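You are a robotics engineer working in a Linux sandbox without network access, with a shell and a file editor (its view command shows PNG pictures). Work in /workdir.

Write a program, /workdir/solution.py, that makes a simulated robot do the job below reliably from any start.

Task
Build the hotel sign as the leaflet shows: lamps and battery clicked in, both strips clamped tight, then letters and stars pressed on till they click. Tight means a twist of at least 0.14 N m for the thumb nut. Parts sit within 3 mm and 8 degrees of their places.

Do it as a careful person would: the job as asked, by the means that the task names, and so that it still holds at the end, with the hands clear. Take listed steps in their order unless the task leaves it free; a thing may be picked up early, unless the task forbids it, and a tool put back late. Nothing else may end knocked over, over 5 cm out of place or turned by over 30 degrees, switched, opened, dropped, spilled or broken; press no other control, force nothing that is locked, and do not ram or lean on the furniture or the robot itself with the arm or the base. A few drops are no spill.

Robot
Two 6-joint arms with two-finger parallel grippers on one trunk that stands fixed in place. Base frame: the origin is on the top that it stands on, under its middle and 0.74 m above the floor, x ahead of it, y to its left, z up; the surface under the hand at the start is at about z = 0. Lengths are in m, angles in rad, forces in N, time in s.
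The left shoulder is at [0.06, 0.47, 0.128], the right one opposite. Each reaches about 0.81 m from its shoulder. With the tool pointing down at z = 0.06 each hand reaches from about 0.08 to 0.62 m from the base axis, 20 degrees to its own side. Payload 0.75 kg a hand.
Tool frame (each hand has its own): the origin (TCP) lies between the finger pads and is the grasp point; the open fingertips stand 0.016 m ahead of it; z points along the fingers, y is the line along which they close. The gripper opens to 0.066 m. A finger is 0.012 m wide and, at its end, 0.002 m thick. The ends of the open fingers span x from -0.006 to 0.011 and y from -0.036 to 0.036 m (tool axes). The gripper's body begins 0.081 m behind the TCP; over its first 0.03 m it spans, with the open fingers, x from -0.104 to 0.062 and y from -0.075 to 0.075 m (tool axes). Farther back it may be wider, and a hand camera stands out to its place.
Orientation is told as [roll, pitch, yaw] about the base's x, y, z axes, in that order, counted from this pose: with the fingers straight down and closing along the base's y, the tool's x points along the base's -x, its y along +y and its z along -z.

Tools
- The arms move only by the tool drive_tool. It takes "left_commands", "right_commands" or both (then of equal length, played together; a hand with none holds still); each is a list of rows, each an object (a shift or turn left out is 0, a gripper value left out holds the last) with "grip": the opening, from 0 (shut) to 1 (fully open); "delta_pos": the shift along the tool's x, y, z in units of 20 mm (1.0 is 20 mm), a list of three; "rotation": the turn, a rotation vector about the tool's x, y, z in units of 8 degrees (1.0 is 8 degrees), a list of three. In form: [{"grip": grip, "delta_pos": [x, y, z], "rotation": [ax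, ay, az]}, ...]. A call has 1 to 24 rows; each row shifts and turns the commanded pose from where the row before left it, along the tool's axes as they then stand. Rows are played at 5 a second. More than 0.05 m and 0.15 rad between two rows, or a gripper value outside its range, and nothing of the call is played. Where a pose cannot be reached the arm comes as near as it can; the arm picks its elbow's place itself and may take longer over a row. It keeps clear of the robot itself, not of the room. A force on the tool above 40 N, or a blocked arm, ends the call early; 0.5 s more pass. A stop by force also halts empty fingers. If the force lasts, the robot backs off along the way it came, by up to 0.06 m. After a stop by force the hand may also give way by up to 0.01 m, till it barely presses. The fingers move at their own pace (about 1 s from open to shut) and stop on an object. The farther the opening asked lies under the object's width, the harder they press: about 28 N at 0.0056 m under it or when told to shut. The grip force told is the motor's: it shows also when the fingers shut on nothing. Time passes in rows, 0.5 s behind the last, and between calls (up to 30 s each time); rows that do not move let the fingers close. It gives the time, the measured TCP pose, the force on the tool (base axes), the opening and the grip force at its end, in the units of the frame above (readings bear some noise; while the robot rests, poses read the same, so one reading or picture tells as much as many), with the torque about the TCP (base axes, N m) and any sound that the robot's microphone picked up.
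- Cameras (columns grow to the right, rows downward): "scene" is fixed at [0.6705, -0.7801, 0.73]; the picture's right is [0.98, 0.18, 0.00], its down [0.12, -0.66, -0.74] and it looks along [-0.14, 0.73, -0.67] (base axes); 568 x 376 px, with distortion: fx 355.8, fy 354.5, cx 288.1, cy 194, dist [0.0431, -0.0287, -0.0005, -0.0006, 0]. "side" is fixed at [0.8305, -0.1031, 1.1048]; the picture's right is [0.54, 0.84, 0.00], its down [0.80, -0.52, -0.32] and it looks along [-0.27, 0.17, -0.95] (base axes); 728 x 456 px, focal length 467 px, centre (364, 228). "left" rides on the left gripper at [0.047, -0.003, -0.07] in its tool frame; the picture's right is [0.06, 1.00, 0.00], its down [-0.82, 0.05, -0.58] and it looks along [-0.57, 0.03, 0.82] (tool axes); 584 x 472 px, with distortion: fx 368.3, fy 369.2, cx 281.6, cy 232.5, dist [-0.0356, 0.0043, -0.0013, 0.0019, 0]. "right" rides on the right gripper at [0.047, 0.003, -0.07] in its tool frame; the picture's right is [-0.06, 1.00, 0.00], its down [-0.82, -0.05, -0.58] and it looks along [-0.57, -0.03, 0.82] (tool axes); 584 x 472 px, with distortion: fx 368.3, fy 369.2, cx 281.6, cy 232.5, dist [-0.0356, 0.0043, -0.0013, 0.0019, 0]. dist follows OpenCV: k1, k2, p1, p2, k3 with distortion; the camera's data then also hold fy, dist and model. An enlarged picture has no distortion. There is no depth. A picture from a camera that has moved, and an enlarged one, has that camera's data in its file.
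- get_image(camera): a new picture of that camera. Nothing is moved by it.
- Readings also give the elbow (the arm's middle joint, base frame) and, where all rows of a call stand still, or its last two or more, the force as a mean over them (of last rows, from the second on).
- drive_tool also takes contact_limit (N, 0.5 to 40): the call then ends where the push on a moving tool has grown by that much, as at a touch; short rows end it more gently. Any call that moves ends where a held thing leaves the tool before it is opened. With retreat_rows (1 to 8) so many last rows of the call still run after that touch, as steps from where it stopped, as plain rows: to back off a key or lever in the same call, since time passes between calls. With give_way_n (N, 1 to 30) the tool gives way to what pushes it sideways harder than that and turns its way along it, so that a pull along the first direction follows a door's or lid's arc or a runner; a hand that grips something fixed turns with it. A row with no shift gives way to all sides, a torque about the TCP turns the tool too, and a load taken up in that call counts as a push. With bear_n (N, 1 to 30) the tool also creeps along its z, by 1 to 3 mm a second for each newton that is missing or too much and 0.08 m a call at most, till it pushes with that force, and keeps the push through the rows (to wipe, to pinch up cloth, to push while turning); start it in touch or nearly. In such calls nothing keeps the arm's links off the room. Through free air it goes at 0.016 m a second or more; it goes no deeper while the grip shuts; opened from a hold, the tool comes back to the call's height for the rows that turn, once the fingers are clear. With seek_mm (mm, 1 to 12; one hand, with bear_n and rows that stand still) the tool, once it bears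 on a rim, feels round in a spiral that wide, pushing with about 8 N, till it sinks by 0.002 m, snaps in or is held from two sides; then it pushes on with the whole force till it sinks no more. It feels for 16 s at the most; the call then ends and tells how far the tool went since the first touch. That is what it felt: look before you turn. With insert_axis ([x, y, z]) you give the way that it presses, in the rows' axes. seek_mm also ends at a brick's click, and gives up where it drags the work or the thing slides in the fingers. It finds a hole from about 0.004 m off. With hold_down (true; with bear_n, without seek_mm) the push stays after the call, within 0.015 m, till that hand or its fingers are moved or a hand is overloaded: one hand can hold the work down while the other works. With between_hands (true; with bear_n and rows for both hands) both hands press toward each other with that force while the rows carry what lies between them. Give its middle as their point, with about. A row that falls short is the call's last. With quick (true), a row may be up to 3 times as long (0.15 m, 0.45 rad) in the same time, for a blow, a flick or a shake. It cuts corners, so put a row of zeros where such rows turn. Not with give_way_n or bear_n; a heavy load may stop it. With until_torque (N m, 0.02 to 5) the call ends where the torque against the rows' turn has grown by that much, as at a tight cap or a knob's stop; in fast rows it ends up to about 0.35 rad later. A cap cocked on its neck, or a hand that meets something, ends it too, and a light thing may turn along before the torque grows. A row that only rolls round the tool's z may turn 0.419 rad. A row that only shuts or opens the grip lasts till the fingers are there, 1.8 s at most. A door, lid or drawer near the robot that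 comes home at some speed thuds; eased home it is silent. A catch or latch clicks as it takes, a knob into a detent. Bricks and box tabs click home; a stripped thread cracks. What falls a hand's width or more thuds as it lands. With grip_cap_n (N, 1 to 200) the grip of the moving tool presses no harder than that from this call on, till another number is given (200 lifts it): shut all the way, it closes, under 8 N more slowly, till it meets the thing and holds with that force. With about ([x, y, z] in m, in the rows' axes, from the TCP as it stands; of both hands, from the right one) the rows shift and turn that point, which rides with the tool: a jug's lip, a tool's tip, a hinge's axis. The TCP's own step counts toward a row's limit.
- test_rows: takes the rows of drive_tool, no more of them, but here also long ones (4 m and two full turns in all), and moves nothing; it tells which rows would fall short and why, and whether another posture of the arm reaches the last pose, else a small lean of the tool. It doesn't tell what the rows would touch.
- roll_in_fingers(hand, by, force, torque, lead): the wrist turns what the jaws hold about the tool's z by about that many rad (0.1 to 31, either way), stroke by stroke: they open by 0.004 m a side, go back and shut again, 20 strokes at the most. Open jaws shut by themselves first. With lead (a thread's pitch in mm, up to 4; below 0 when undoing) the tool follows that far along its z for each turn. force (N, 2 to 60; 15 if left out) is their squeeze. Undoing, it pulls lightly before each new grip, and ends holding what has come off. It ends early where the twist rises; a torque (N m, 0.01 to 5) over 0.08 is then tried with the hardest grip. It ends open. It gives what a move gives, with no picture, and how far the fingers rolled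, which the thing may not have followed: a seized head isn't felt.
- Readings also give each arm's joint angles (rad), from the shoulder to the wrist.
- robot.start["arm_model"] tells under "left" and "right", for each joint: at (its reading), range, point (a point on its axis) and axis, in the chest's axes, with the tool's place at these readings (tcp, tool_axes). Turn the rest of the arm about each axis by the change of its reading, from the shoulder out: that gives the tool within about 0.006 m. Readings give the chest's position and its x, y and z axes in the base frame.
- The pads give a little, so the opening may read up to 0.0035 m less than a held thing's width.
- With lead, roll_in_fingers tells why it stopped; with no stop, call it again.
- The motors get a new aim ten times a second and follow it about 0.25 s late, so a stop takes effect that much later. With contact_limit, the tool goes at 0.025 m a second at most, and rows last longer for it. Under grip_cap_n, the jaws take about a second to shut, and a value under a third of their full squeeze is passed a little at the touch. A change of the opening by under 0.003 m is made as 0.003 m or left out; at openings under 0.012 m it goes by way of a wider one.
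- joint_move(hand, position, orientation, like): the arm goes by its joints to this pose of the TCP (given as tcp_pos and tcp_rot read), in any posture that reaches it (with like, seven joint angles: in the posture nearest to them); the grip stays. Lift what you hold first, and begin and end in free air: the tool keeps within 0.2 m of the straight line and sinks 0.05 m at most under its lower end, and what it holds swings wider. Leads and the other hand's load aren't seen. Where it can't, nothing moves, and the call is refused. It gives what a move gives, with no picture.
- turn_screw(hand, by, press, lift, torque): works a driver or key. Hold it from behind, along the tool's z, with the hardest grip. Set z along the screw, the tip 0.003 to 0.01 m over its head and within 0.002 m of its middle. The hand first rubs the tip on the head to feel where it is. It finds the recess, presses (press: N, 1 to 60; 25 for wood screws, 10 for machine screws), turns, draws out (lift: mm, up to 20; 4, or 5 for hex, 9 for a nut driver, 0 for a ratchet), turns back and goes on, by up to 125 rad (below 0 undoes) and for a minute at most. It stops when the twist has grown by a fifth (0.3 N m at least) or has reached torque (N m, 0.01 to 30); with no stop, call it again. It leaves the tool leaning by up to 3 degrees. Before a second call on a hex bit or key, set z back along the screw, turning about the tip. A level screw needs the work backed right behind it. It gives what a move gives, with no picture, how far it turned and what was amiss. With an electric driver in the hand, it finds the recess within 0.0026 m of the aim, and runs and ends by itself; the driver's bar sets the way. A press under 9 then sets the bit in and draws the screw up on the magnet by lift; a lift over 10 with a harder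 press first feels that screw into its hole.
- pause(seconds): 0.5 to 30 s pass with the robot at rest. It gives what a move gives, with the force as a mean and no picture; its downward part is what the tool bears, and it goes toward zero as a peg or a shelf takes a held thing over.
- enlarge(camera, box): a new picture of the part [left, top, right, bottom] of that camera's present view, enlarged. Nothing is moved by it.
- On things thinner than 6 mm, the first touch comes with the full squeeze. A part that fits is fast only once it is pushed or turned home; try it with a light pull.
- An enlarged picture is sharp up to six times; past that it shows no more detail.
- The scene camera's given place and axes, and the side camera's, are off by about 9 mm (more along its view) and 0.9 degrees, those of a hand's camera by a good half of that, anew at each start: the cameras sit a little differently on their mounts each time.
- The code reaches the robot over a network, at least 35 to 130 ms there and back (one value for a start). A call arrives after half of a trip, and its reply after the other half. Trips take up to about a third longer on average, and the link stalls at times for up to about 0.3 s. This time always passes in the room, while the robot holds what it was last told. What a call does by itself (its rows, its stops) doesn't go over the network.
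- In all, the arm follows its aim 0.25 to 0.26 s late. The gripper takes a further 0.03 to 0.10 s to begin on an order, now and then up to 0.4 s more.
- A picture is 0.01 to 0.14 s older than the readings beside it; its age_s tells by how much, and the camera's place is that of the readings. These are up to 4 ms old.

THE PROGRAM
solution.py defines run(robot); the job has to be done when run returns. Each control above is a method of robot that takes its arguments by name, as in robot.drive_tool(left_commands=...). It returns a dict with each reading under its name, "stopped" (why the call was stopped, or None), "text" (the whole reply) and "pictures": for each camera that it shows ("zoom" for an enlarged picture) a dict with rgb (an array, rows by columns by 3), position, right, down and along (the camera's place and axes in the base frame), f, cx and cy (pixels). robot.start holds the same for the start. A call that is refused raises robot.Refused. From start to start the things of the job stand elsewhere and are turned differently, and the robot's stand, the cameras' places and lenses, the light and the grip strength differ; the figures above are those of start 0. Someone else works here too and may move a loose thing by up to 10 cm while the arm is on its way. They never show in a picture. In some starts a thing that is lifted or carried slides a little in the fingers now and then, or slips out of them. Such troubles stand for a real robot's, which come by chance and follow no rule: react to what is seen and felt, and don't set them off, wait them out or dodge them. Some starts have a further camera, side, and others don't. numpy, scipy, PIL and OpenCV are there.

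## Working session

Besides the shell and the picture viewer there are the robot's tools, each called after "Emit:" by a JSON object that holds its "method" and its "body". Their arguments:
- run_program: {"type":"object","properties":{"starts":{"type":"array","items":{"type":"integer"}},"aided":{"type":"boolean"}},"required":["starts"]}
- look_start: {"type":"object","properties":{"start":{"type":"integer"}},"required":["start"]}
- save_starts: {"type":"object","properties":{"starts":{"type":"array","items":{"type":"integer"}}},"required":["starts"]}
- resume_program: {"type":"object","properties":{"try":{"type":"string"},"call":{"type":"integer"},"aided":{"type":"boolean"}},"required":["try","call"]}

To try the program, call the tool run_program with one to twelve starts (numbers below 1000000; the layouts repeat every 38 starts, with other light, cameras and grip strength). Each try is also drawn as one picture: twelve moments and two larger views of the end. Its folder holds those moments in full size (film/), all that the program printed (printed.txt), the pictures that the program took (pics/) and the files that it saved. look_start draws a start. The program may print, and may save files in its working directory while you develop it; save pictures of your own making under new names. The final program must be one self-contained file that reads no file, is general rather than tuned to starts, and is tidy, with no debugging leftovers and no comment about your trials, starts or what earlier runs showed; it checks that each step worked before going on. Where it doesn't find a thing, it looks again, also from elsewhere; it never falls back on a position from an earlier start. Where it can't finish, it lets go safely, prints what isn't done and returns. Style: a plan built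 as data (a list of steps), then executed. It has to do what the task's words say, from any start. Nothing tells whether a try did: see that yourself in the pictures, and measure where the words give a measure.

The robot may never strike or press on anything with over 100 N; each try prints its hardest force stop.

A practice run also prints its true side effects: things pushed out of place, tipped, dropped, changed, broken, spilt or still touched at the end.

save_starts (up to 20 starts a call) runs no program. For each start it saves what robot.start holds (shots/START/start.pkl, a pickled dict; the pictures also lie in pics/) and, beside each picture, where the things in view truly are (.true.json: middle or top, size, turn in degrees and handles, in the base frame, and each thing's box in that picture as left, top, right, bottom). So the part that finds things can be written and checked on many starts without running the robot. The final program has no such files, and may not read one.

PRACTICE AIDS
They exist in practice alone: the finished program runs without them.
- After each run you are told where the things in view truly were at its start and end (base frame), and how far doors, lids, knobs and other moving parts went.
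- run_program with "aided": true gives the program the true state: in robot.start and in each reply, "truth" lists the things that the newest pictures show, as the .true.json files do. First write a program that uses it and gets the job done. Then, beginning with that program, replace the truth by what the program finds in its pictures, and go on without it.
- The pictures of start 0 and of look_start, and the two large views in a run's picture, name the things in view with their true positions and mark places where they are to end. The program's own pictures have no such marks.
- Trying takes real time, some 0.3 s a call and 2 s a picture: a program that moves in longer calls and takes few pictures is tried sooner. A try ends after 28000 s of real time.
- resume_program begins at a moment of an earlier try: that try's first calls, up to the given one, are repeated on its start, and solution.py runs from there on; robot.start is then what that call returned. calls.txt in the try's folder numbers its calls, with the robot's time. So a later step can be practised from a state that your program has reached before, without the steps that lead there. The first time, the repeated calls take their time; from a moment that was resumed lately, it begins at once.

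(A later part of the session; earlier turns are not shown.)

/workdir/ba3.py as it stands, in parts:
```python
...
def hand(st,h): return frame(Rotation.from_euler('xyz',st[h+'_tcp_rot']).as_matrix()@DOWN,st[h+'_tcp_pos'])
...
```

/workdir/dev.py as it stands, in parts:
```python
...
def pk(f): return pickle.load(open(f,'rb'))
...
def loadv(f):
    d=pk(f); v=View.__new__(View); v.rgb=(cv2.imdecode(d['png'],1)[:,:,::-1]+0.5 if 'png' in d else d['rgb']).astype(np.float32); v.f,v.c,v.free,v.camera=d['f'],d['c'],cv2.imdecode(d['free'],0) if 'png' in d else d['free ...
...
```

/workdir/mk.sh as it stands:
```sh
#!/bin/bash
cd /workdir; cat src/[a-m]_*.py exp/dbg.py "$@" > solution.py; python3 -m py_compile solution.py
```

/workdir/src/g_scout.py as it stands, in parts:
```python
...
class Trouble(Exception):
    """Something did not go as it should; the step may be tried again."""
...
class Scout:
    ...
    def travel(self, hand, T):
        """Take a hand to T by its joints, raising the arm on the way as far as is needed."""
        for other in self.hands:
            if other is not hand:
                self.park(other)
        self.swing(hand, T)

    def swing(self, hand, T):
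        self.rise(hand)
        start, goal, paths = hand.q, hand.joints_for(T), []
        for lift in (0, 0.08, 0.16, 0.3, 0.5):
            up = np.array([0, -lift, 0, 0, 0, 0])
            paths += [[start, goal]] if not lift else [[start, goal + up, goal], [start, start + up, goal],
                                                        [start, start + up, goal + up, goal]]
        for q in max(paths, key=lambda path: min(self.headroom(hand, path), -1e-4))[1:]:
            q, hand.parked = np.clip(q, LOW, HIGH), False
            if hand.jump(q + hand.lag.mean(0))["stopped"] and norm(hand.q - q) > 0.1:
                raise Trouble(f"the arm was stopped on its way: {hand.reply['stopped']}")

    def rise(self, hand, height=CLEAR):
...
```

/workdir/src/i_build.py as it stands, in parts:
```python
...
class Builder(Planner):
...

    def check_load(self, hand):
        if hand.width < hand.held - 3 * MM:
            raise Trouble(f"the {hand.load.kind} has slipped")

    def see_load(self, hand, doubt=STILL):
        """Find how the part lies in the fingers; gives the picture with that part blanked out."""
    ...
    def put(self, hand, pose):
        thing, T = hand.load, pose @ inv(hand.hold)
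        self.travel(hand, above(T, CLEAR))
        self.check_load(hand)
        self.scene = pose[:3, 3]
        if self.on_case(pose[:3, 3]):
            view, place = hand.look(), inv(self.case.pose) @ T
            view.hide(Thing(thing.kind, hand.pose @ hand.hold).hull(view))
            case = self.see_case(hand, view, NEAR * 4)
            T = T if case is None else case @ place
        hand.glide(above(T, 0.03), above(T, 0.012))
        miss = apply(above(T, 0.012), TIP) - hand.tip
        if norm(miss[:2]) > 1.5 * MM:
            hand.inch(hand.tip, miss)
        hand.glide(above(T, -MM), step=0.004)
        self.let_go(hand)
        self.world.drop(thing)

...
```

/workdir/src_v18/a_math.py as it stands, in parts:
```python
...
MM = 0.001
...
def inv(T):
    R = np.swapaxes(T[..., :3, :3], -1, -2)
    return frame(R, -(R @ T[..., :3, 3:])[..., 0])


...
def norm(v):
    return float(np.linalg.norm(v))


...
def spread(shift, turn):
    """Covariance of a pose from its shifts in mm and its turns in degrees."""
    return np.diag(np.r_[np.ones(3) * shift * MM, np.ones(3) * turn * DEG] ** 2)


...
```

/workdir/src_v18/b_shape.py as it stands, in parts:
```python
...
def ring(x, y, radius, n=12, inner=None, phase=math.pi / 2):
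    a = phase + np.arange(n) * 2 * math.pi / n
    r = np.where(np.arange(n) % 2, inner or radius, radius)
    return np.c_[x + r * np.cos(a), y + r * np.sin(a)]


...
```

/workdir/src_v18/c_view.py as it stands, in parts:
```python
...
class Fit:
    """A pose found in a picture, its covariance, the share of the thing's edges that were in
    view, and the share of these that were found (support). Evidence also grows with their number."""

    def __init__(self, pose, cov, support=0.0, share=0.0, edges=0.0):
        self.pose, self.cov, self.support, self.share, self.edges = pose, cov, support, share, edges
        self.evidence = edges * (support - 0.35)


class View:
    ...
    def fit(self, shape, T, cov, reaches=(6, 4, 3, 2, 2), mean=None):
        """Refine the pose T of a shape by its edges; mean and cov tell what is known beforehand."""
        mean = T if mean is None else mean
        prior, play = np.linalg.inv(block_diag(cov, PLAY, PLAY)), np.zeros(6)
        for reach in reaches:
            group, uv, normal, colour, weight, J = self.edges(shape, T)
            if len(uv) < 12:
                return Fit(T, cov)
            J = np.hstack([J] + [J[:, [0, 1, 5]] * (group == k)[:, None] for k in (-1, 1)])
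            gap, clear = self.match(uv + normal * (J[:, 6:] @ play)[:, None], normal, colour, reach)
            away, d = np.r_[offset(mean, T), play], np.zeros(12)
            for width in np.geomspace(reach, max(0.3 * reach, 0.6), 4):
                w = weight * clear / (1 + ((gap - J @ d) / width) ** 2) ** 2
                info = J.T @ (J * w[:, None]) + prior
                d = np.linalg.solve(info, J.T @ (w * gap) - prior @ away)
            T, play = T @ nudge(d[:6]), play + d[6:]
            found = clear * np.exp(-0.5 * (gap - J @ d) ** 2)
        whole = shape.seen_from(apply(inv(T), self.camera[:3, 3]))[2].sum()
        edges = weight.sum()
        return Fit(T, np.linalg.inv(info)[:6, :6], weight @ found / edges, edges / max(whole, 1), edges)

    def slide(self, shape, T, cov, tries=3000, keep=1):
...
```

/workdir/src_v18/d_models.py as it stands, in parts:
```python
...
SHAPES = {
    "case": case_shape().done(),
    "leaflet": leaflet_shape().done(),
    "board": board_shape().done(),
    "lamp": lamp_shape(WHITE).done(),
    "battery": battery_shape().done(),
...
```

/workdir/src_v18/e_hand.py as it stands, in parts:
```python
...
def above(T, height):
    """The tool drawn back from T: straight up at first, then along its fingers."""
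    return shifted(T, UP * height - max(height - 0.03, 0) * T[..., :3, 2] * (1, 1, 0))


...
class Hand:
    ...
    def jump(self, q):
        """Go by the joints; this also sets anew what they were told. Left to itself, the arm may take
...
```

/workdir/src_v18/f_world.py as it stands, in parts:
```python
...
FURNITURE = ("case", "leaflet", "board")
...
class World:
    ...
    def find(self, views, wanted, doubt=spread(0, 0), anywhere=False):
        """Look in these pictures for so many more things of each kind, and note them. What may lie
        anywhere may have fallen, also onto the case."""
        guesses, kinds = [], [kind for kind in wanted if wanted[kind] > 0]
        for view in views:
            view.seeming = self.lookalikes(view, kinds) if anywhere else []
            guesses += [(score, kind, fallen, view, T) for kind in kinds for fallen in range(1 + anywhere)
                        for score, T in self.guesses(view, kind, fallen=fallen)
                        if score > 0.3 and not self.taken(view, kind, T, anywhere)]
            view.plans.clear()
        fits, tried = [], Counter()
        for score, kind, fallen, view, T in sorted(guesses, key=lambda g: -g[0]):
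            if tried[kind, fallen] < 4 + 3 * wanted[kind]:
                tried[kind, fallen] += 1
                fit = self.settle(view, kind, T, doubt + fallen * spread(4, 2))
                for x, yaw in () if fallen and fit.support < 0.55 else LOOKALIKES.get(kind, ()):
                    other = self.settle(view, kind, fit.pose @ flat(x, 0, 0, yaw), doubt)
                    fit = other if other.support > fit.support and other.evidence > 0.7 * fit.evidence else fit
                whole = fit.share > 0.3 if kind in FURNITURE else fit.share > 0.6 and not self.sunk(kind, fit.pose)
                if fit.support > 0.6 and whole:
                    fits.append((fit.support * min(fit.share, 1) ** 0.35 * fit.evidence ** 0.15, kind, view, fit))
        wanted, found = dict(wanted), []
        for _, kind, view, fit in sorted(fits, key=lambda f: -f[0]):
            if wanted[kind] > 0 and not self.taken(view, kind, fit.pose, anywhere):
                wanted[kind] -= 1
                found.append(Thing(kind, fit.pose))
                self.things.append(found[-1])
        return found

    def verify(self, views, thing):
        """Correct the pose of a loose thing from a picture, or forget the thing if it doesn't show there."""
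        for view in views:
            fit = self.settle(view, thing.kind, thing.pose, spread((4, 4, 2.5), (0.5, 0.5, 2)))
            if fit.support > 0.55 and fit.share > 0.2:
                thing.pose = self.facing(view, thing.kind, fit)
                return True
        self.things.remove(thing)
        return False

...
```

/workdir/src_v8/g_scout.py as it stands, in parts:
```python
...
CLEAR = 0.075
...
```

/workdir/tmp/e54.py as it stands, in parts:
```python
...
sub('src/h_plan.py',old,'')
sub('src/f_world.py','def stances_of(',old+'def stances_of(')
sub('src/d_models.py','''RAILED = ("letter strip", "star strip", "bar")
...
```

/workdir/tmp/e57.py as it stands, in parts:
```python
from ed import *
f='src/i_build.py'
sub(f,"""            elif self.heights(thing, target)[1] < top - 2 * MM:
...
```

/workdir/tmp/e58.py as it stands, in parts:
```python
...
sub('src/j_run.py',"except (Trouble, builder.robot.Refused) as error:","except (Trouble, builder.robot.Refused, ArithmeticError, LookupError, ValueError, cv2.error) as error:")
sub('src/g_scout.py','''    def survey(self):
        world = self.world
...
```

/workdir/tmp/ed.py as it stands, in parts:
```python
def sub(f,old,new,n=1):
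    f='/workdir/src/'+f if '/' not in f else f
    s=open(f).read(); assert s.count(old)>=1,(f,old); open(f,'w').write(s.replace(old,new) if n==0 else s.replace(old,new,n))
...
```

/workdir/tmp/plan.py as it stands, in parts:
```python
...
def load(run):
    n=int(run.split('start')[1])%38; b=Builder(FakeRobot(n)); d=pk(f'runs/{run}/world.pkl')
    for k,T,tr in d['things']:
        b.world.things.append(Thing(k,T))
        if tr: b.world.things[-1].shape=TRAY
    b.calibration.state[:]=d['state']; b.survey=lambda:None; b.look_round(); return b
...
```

```bash
cd /workdir; awk '/STEP 19 /,/STEP 20 /' runs/041_start90/log.txt | grep -v "^     [lr] \(jump\|inch\|glide\|grip\|bear\)" | cut -c1-200
```

```text
STEP 19 press on the T call 695 t 999.1 cpu 141 MB 283
  route T [600 341   7 117   0] ('left', 'lean', 8, 'open', 55, 'tip', [0, 0, 6], 'elbow 0.92')
  thing 0.63 [599.  342.2   3.5 117.8   1.2] change [ 1.5  0.1 -3.6  0.4  0.9  1.1] v229
  thing 0.62 [599.3 341.4   4.8 117.7   1.3] change [-0.8  0.2  1.3  0.1  0.1 -0.1] v230
  load 0.84 K [ 3.8 -0.2 18.7] v231
  onward 2.9 ([500, 243, 6, 40, 0], 'REST', 'lean', 8, 'elbow 1.08') tip [0.2 0.2 3.2] firm [0.]
  route T [499 242   6  40   0] ('left', 'lean', 15, 'open', 55, 'tip', [1, 0, 6], 'elbow 1.29')
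  thing 0.67 [501.8 243.3   5.7  39.9   1.2] change [ 3.3 -0.6 -0.3  1.  -0.6  0.2] v232
  thing 0.60 [501.6 241.8   6.9  39.8   0.4] change [-1.1 -1.   1.2 -0.9  0.2 -0.1] v233
  load 0.73 K [ 1.5  0.3 22.5] v234
  onward 0.4 ([367, -45, 27, -81, 0], 'SEAT', 'lean', 14, 'elbow 0.81') tip [0.7 0.1 7.4] firm [0.]
  sight 0.78 rel [-12.5  -0.5  83.8   0.8  -0.3  -0.5] K [ 1.6  0.2 22.1] case 0.73 [400.8 -39.    0.2 -80.9   0.1] v235
  sight 0.70 rel [-0.8 -0.6 27.   0.7 -0.5  0.2] K [ 1.6  0.2 22.1] case 0.76 [401.3 -39.6  -0.  -81.1   0.3] v236
  sight 0.63 rel [ 2.1 -0.  15.4  0.3 -0.9  0.2] K [ 1.7  0.1 22.2] case 0.69 [401.6 -40.    0.2 -81.2   0.2] v237
  sight 0.65 rel [ 0.1 -0.2 15.6  0.4 -0.5 -0.1] K [ 1.6  0.1 22.2] case 0.73 [401.7 -40.2  -0.1 -81.1   0.2] v238
  sight 0.76 rel [ 2.8  2.1 18.1  1.2 -1.  -0.2] K [ 1.7  0.1 22.1] case 0.70 [401.9 -40.2  -0.3 -81.2   0.2] v239
  sight 0.74 rel [-0.7  1.4 10.2  5.1  3.5  0.1] K [ 0.2 -1.  22.7] case 0.66 [402.1 -40.7   0.1 -81.3   0.1] v240
  sight 0.71 rel [-2.1  0.2 12.4  5.   3.6 -0.3] K [ 0.2 -0.9 22.8] case 0.71 [402.3 -40.7  -0.1 -81.1   0.1] v241
  sight 0.71 rel [ 1.4  0.1 14.7  4.8  2.6 -0. ] K [ 0.3 -1.  22.8] case 0.75 [401.9 -40.7  -0.2 -81.2   0.2] v242
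     l sink #743 t 1054.3 tip [368.2 -50.9  40.8] dq [ 0 19 -7  2 -6 -6] lag [ 0  3 -9 -2  0  0] F [-8.8 13.1  3.2] Mz 0.04 w 39.4 32.5  
  sight 0.72 rel [1.8 0.7 6.  4.7 3.5 0.2] K [ 0.1 -1.  22.8] case 0.70 [402.4 -41.   -0.1 -81.2   0.2] v243
  sight 0.71 rel [2.9 0.9 5.7 4.7 3.7 0.1] K [ 0.  -1.  22.8] case 0.66 [401.8 -40.8   0.1 -81.2   0.2] v244
     l sink #748 t 1059.8 tip [368.4 -50.8  49.3] dq [  0 -15   2   3   2   0] lag [ -1 -47  -4  -1  -1  -3] F [  9.9 -15.1  -0.9] Mz -0.06 w 39.4 33.0  
  sight 0.70 rel [ 3.5  1.5 14.4  4.9  3.3  0.2] K [ 0.1 -1.1 22.6] case 0.66 [402.  -40.5  -0.1 -81.2   0.1] v245
  sight 0.71 rel [-0.7  0.6 25.9  0.2  0.5  0.2] K [ 0.  -1.  22.6] case 0.71 [402.5 -40.4  -0.1 -81.3   0.1] v246
  sight 0.72 rel [-1.2  0.1  9.2 -0.1  0.7 -0.3] K [-0.2 -1.  22.7] case 0.71 [402.1 -40.6   0.2 -81.3   0.1] v247
  sight 0.70 rel [-1.   0.4  8.7 -0.   1.  -0. ] K [-0.3 -1.1 22.8] case 0.71 [401.9 -40.6  -0.2 -81.4   0. ] v248
  sight 0.71 rel [-1.4 -0.2 11.4 -0.2  1.3  0. ] K [-0.4 -1.1 22.8] case 0.73 [401.9 -40.5   0.2 -81.3   0. ] v249
  sight 0.71 rel [ 1.7  0.2 13.7 -0.2  1.   0. ] K [-0.5 -1.1 22.9] case 0.71 [401.8 -40.8   0.1 -81.2   0.1] v250
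  sight 0.70 rel [ 1.2  0.8 14.1  0.   1.1  0. ] K [-0.6 -1.1 22.8] case 0.75 [401.7 -40.5  -0.1 -81.2   0.1] v251
     l sink #762 t 1071.4 tip [367.5 -48.2  41.8] dq [ 0 13  0  2  2  0] lag [  0   3 -10   2   4   2] F [-1.8  1.3  7.2] Mz 0.0 w 39.4 32.6  
  sight 0.69 rel [-1.   0.2  7.1 -0.3  3.2 -0.1] K [-0.9 -1.1 22.7] case 0.70 [402.1 -40.7  -0.4 -81.3   0.1] v252
  sight 0.72 rel [-1.7  0.1  6.7 -0.   6.1 -0.2] K [-1.6 -1.1 22.5] case 0.72 [402.  -40.7  -0.  -81.3   0.1] v253
     l sink #769 t 1080.7 tip [366.7 -49.2  47.7] dq [ 0 -9  0 -5  2  0] lag [  1 -51   1   0  -2   0] F [  6.9 -12.6  -1.5] Mz 0.03 w 39.4 32.6  
  sight 0.81 rel [ 0.4 -0.4 11.8 -0.3  5.6 -0.1] K [-1.5 -1.1 22.5] case 0.68 [401.7 -40.9   0.1 -81.3   0.1] v254
  sight 0.77 rel [-2.1  0.3 27.4  0.1  0.  -0.2] K [-1.3 -1.1 22.3] case 0.72 [402.2 -40.4   0.1 -81.3   0. ] v255
  sight 0.80 rel [-2.2  0.3 12.  -0.2  0.4 -0.2] K [-1.2 -1.  22.2] case 0.73 [401.  -40.9   0.  -81.4   0. ] v256
  sight 0.80 rel [-0.2  0.3 12.7 -0.2 -0.4 -0.2] K [-1.1 -1.  22.1] case 0.77 [401.1 -40.9  -0.3 -81.3   0.1] v257
  sight 0.82 rel [ 1.   0.2 12.5 -0.3  1.2 -0.1] K [-1.6 -1.1 22. ] case 0.68 [401.  -41.1   0.3 -81.3   0.1] v258
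     l sink #779 t 1088.7 tip [366.6 -48.5  42.4] dq [ 0 10  0  2 -1 -5] lag [ 0  2 -3 -5 -5  1] F [-3.7  7.   7.5] Mz -0.01 w 39.4 33.1  
  sight 0.81 rel [-0.6  0.1  7.3 -0.7  1.5  0.2] K [-1.4 -1.  21.9] case 0.72 [401.1 -40.7  -0.1 -81.4   0.1] v259
  sight 0.82 rel [-0.9 -0.1  7.2 -0.3  1.3 -0.5] K [-1.2 -0.9 21.7] case 0.78 [401.3 -40.9   0.1 -81.4   0. ] v260
     l sink #786 t 1097.9 tip [367.4 -48.   48.9] dq [  2 -13   3  -2   0  -3] lag [  2 -45  -4  -6   1   0] F [  7.6 -11.4  -1. ] Mz -0.05 w 39.4 33.6  
  sight 0.83 rel [ 0.6 -0.1 13.  -0.2  0.7 -0.2] K [-1.1 -0.9 21.7] case 0.69 [401.8 -40.3   0.3 -81.3   0.1] v261
  sight 0.82 rel [-0.7  1.1 13.7 -0.1  1.7  0. ] K [-1.2 -0.9 21.4] case 0.70 [401.6 -40.4  -0.2 -81.2   0.1] v262
  sight 0.80 rel [ 0.1  1.9 14.5 -0.   1.1  0.1] K [-1.1 -0.9 21.3] case 0.70 [401.7 -40.2  -0.1 -81.3   0. ] v263
  sight 0.80 rel [ 0.4  1.9 15.   0.   0.7  0.1] K [-0.9 -0.9 21.2] case 0.71 [401.8 -40.2  -0.  -81.3   0. ] v264
     l sink #794 t 1104.5 tip [368.8 -49.6  42.1] dq [ -2  13   1   0 -10   3] lag [ 2  3 -4 -7  2  5] F [-0.1  2.5 10.8] Mz -0.05 w 39.4 33.6  
  sight 0.80 rel [ 0.7  2.3  7.8 -0.1  1.9  0.1] K [-1.  -0.8 21. ] case 0.74 [401.  -40.8   0.  -81.5   0.1] v265
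  sight 0.81 rel [ 1.5  2.3  7.5  0.2  1.6 -0. ] K [-0.9 -0.8 20.9] case 0.70 [401.5 -40.2   0.1 -81.5   0.1] v266
     l sink #801 t 1113.8 tip [368.8 -49.4  46.9] dq [ 0 -9  2 -4  0  1] lag [  0 -49  -4  -1   1  -4] F [  9.6 -11.9  -0.8] Mz -0.03 w 39.4 33.2  
  sight 0.81 rel [ 2.3  2.5 12.9  0.2  0.7 -0. ] K [-0.8 -0.8 20.9] case 0.68 [401.1 -40.6  -0.1 -81.4   0.1] v267
  sight 0.83 rel [-2.8 -2.2 11.6 -0.7  2.4 -0.2] K [-0.9 -0.8 20.8] case 0.71 [401.2 -40.6   0.3 -81.3   0.1] v268
  sight 0.82 rel [ 1.2 -0.8 12.9 -0.5  1.5  0.1] K [-1.  -0.8 20.9] case 0.68 [401.1 -40.3   0.1 -81.3   0.1] v269
     l sink #807 t 1119.0 tip [365.8 -48.4  40.8] dq [ 0 11  0  0 -3  0] lag [ 0  2 -4 -6 -7  6] F [-6.7 11.3  6.6] Mz 0.09 w 39.4 33.1  
  sight 0.81 rel [ 0.  -0.7  7.7 -0.6  1.5  0.1] K [-0.9 -0.8 21. ] case 0.73 [401.  -40.1  -0.4 -81.4   0.1] v270
  sight 0.82 rel [ 0.1 -0.9  7.4 -0.   1.2 -0.5] K [-0.7 -0.7 20.8] case 0.78 [401.  -40.7  -0.  -81.4   0.1] v271
     l sink #814 t 1128.7 tip [365.7 -47.   44. ] dq [  2  -9   7   0   2 -11] lag [  0 -49  -9  -7   0   7] F [ 1.6 -2.1 -3.9] Mz 0.07 w 39.4 33.3  
  sight 0.84 rel [-1.2 -1.8 10.3 -0.4  2.  -0. ] K [-0.7 -0.7 20.6] case 0.72 [401.9 -39.7  -0.  -81.2   0. ] v272
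  sight 0.82 rel [-0.5  0.8  9.1  0.6  1.2 -0.1] K [-0.6 -0.7 20.5] case 0.77 [400.9 -40.4   0.2 -81.3   0.1] v273
     l sink #818 t 1132.4 tip [367.1 -47.2  40.3] dq [0 4 0 3 1 0] lag [  2   3 -16   2   7   2] F [-5.5  6.3  2.4] Mz 0.09 w 39.4 32.8  
  sight 0.84 rel [-0.5  0.8  7.1  0.5  1.3 -0.1] K [-0.6 -0.7 20.6] case 0.69 [401.1 -40.4  -0.1 -81.4   0.1] v274
  sight 0.83 rel [-0.7  0.8  7.   1.1  1.9 -0.1] K [-0.6 -0.7 20.4] case 0.69 [401.1 -40.   -0.1 -81.4   0. ] v275
     l sink #825 t 1141.8 tip [366.8 -47.2  49.4] dq [  0 -16   2  -3   2   0] lag [  2 -43  -8  -5   4   1] F [  8.1 -11.2  -2. ] Mz 0.01 w 39.4 33.2  
  sight 0.82 rel [-0.2  0.2 15.1  1.3  1.  -0. ] K [-0.7 -0.7 20.5] case 0.68 [401.3 -40.2   0.1 -81.4   0. ] v276
  sight 0.82 rel [ 1.   0.4 16.5  1.3 -0.1 -0. ] K [-0.6 -0.7 20.5] case 0.76 [401.3 -40.2  -0.2 -81.3   0.1] v277
  sight 0.83 rel [ 0.8 -0.2 12.9  1.3 -0.7 -0.1] K [-0.5 -0.7 20.5] case 0.75 [401.4 -40.5   0.  -81.3   0. ] v278
  sight 0.83 rel [ 1.8 -0.3 12.3  1.4 -0.7  0. ] K [-0.5 -0.7 20.7] case 0.67 [401.2 -40.2   0.2 -81.4   0.1] v279
     l sink #833 t 1148.7 tip [366.2 -48.7  40.4] dq [ 0 11  0 -2 -4  0] lag [ 0  1  2 -6 -6  4] F [ 0.9  2.7 12.4] Mz 0.0 w 39.4 32.6  
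  sight 0.84 rel [ 0.3 -0.6  7.2  1.1  0.7 -0. ] K [-0.6 -0.7 20.4] case 0.68 [401.3 -40.5  -0.1 -81.3   0.2] v280
  sight 0.83 rel [ 0.7 -0.7  7.1  1.4  0.4 -0. ] K [-0.6 -0.7 20.4] case 0.68 [400.9 -40.4   0.3 -81.4   0.1] v281
     l sink #840 t 1158.0 tip [366.8 -47.8  45.5] dq [ 2 -8  1  0  0  0] lag [  0 -51   0  -6  -1   1] F [ 4.3 -6.4 -3.4] Mz 0.06 w 39.4 33.0  
  sight 0.83 rel [ 0.  -0.1 11.9  1.5 -0.3  0.1] K [-0.5 -0.7 20.4] case 0.69 [401.5 -39.9  -0.  -81.4   0. ] v282
     l sink #842 t 1159.8 tip [366.  -46.8  40. ] dq [0 8 2 0 0 0] lag [ 0  4 -2 -6 -1  1] F [-5.1  8.1  6.6] Mz 0.11 w 39.4 33.2  
  sight 0.83 rel [-1.2 -0.6  7.3  1.3  0.9  0. ] K [-0.5 -0.7 20.2] case 0.75 [401.3 -39.9  -0.2 -81.4   0.1] v283
  sight 0.83 rel [-0.3 -1.   7.   1.6  0.7  0.1] K [-0.6 -0.7 20.2] case 0.68 [401.  -40.1   0.1 -81.4   0.1] v284
     l sink #849 t 1169.3 tip [364.9 -46.6  47.1] dq [  1 -12   0   0   9  -2] lag [  1 -47  -2  -3  -6   2] F [ 5.3 -8.1 -2.1] Mz -0.03 w 39.4 32.7  
  sight 0.83 rel [-0.8 -1.5 13.1  1.6  0.2  0.1] K [-0.5 -0.7 20.3] case 0.68 [401.2 -39.6   0.1 -81.4   0.1] v285
  sight 0.81 rel [ 0.5  1.7 14.4  2.5 -0.8  0.2] K [-0.3 -0.8 20.2] case 0.73 [401.4 -40.   -0.  -81.3   0. ] v286
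  sight 0.83 rel [ 2.   1.5 14.8  2.3 -0.2  0.3] K [-0.4 -0.7 20. ] case 0.67 [400.8 -40.1  -0.2 -81.4   0.1] v287
     l sink #855 t 1174.3 tip [367.2 -48.9  40.9] dq [ 0 11  2 -1 -3  3] lag [ 1  6 -7 -5  3  5] F [-3.   6.2  7.7] Mz -0.02 w 39.4 33.1  
  sight 0.82 rel [0.8 0.9 7.6 2.2 0.1 0.1] K [-0.4 -0.7 20.1] case 0.71 [401.  -40.2   0.  -81.4   0.1] v288
  sight 0.84 rel [1.6 1.1 7.1 2.4 0.1 0.2] K [-0.2 -0.9 20. ] case 0.68 [401.3 -40.   -0.  -81.4   0.1] v289
     l sink #862 t 1183.6 tip [366.5 -48.2  44.1] dq [ 0 -7  0 -3  7  0] lag [  0 -52   0  -1  -8  -1] F [ 2.3 -4.3 -4.2] Mz -0.01 w 39.4 32.8  
  sight 0.84 rel [ 0.6  0.1 10.9  2.2 -0.1  0.3] K [-0.1 -0.9 20. ] case 0.69 [401.3 -40.    0.  -81.4   0.1] v290
     l sink #864 t 1185.4 tip [366.1 -47.6  39.8] dq [0 7 0 0 0 1] lag [ 0  3  0 -1 -8 -2] F [-3.6  5.3  8.4] Mz 0.0 w 39.4 33.1  
  sight 0.84 rel [1.  0.1 7.1 2.2 0.2 0.3] K [-0.1 -0.9 19.9] case 0.68 [400.9 -39.9  -0.1 -81.5   0.1] v291
  sight 0.84 rel [-1.5 -0.7  6.9  2.4  0.6  0.1] K [-0.1 -0.9 19.9] case 0.69 [401.  -40.1   0.2 -81.4   0.1] v292
     l sink #871 t 1194.8 tip [364.9 -46.5  44.8] dq [ 2 -9  2 -8  2  7] lag [ -1 -51  -2   0 -10  -3] F [ 5.8 -8.4 -2.3] Mz -0.04 w 39.4 32.8  
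  sight 0.83 rel [ 0.8 -1.7 12.4  2.6 -0.   0. ] K [-0.1 -0.9 20. ] case 0.64 [401.5 -39.   -0.2 -81.3   0.1] v293
!!! TROUBLE in enter the T doesn't go on v294
  onward 1.9 ([475, 205, 6, 0, 0], 'REST', 'lean', 26, 'elbow 1.64') tip [ 1.7 -0.5  5.9] firm [0.]
   case 0.87 [401.4 -39.5   0.1 -81.    0.1] err [-0.3  0.3 -0.7  0.8  1.  -2.2] v295
  shots v296
  route T [476 205   6   0   0] ('left', 'lean', 15, 'open', 55, 'tip', [1, 0, 6], 'elbow 1.45')
  thing 0.66 [479.3 206.    6.8   1.1   0.1] change [2.9 0.8 0.8 0.  0.1 1.2] v297
  thing 0.60 [478.3 205.1   6.1   0.8   1.2] change [-1.  -0.9 -0.7  0.9 -0.9 -0.3] v298
  load 0.76 K [ 1.9 -0.6 20.1] v299
  onward 0.5 ([367, -45, 27, -81, 0], 'SEAT', 'lean', 14, 'elbow 0.75') tip [ 1.  -0.4  5. ] firm [0.]
  sight 0.68 rel [-11.4   1.7  79.4   0.4   1.    0.3] K [ 1.7 -0.6 20.2] case 0.67 [401.7 -39.3   0.3 -81.2   0.2] v300
  sight 0.65 rel [-2.1  0.9 24.4  0.  -0.3 -0.2] K [ 2.2 -0.6 19.6] case 0.75 [402.1 -39.5  -0.1 -81.3   0.2] v301
  sight 0.65 rel [-1.1  0.7 10.9 -0.3  1.1  0.5] K [ 1.8 -0.5 19.7] case 0.68 [401.6 -40.   -0.1 -81.4   0.1] v302
  sight 0.69 rel [ 0.  -0.1  9.3 -0.3  2.4  0.2] K [ 1.3 -0.5 19.8] case 0.67 [400.9 -40.2  -0.3 -81.3   0.1] v303
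     l sink #910 t 1250.8 tip [366.4 -47.1  37.8] dq [ 0  5  2  0 -7 11] lag [ 2  1 -9 -3  7 -5] F [-0.7  2.1  4.1] Mz -0.06 w 39.4 33.1  
  sight 0.70 rel [-0.1  0.3  5.  -0.2  3.2 -0.2] K [ 1.  -0.6 20. ] case 0.68 [401.  -40.6   0.2 -81.4   0.1] v304
  KEPT T [  0. -35.  27.   0.   0.] v305
STEP 20 press on the E call 916 t 1259.2 cpu 177 MB 283
```

```bash
cd /workdir; export PYTHONPATH=$PYTHONPATH:.:tmp; python3 - <<'E'
from ed import sub
sub('src/c_view.py','''    view, and the share of these that were found (support). Evidence also grows with their number."""

    def __init__(self, pose, cov, support=0.0, share=0.0, edges=0.0):
        self.pose, self.cov, self.support, self.share, self.edges = pose, cov, support, share, edges
        self.evidence = edges * (support - 0.35)
''','''    view, and the share of these that were found (support). Evidence also grows with their number.
    Weakest is the support in the worst direction: it is low where only a pair of long lines agrees."""

    def __init__(self, pose, cov, support=0.0, share=0.0, edges=0.0, weakest=0.0):
        self.pose, self.cov, self.support, self.share, self.edges = pose, cov, support, share, edges
        self.evidence, self.weakest = edges * (support - 0.35), weakest
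''')
sub('src/c_view.py','''        edges = weight.sum()
        return Fit(T, np.linalg.inv(info)[:6, :6], weight @ found / edges, edges / max(whole, 1), edges)
''','''        edges, across = weight.sum(), weight[:, None] * (normal @ ring(0, 0, 1, 24).T) ** 2
        return Fit(T, np.linalg.inv(info)[:6, :6], weight @ found / edges, edges / max(whole, 1), edges,
                   (found @ across / (across.sum(0) + 1e-6)).min())
''')
sub('src/f_world.py','''                if fit.support > 0.6 and whole:
''','''                if fit.support > 0.6 and whole and (kind in FURNITURE or fit.weakest > 0.3):
''')
sub('src/f_world.py','''            if fit.support > 0.55 and fit.share > 0.2:
''','''            if fit.support > 0.55 and fit.share > 0.2 and fit.weakest > 0.3:
''')
sub('src/i_build.py','''    def check_load(self, hand):
        if hand.width < hand.held - 3 * MM:
            raise Trouble(f"the {hand.load.kind} has slipped")

''','')
sub('src/i_build.py','''        self.travel(hand, above(T, CLEAR))
        self.check_load(hand)
''','''        self.travel(hand, above(T, CLEAR))
''')
sub('src/g_scout.py','''            if hand.jump(q + hand.lag.mean(0))["stopped"] and norm(hand.q - q) > 0.1:
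                raise Trouble(f"the arm was stopped on its way: {hand.reply['stopped']}")
''','''            stopped = hand.jump(q + hand.lag.mean(0))["stopped"]
            self.check_load(hand)
            if stopped and norm(hand.q - q) > 0.1:
                raise Trouble(f"the arm was stopped on its way: {stopped}")

    def check_load(self, hand):
        if hand.load and hand.width < hand.held - 3 * MM:
            raise Trouble(f"the {hand.load.kind} has slipped")
''')
E
grep -n "def ring" -A4 src/*.py; grep -n "support > 0.55\|support < 0.55" src/*.py
cat > tmp/bal3.py <<'E'
from dev import *
rows=[]
for k,tag,r,vn,*x in pk('tmp/bal.pkl'):
    v,ps=loadv(f'runs/{r}/{vn}_{tag}.pkl'); f=v.fit(SHAPES[k],ps[0],spread(1,1),(2,2)); rows.append((f.weakest,f.support,k,tag,r,vn))
rows.sort()
for r in rows[:36]: print('%.2f %.2f'%r[:2],*r[2:])
print(len(rows))
E
time python3 tmp/bal3.py
```

```text
src/b_shape.py:26:def ring(x, y, radius, n=12, inner=None, phase=math.pi / 2):
src/b_shape.py-27-    a = phase + np.arange(n) * 2 * math.pi / n
src/b_shape.py-28-    r = np.where(np.arange(n) % 2, inner or radius, radius)
src/b_shape.py-29-    return np.c_[x + r * np.cos(a), y + r * np.sin(a)]
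src/b_shape.py-30-
src/f_world.py:245:                for x, yaw in () if fallen and fit.support < 0.55 else LOOKALIKES.get(kind, ()):
src/f_world.py:263:            if fit.support > 0.55 and fit.share > 0.2 and fit.weakest > 0.3:
src/f_world.py:307:        return [t for t in shown if self.settle(view, t.kind, t.pose, spread(2, 2)).support < 0.55]
0.06 0.63 bar confirm 041_start110 v135
0.07 0.73 battery confirm 035_start53 v026
0.08 0.74 bar confirm 041_start110 v136
0.09 0.61 bar confirm 041_start110 v148
0.11 0.63 bar confirm 041_start110 v149
0.17 0.60 bar confirm 041_start110 v123
0.25 0.57 bar confirm 041_start110 v122
0.27 0.63 lamp confirm 035_start53 v028
0.27 0.47 T confirm 035_start53 v491
0.27 0.47 T confirm 035_start53 v208
0.28 0.47 T confirm 035_start53 v1073
0.29 0.47 T confirm 035_start53 v828
0.31 0.59 lamp confirm 033_start74 v039
0.31 0.48 T confirm 035_start53 v365
0.34 0.65 L confirm 033_start40 v128
0.34 0.57 lamp confirm 033_start74 v038
0.34 0.65 L confirm 033_start40 v119
0.37 0.56 E confirm 035_start53 v013
0.37 0.58 lamp confirm 035_start53 v047
0.39 0.49 bar confirm 035_start53 v117
0.39 0.55 L confirm 033_start40 v110
0.39 0.62 L confirm 033_start40 v105
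0.42 0.72 bar confirm 035_start53 v052
0.42 0.71 lamp confirm 033_start74 v032
0.44 0.59 L thing 032_start39 v328
0.46 0.56 lamp thing 033_start40 v025
0.48 0.66 lamp thing 033_start67 v025
0.49 0.63 lamp thing 033_start39 v037
0.49 0.65 star thing 033_start70 v047
0.49 0.78 L confirm 032_start39 v326
0.53 0.68 star confirm 041_start110 v390
0.53 0.62 star thing 041_start106 v362
0.54 0.78 bar thing 041_start90 v118
0.54 0.71 nut thing 038_start76 v161
0.54 0.85 bar thing 039_start91 v119
0.55 0.71 star confirm 033_start40 v059
4224
real	0m57.517s
user	0m54.701s
sys	0m2.458s
```

```bash
cd /workdir; cp -r src src_v19; ./mk.sh exp/none.py; python3 -c "import solution" ; rm -f log.txt
```

```text
(no output)
```

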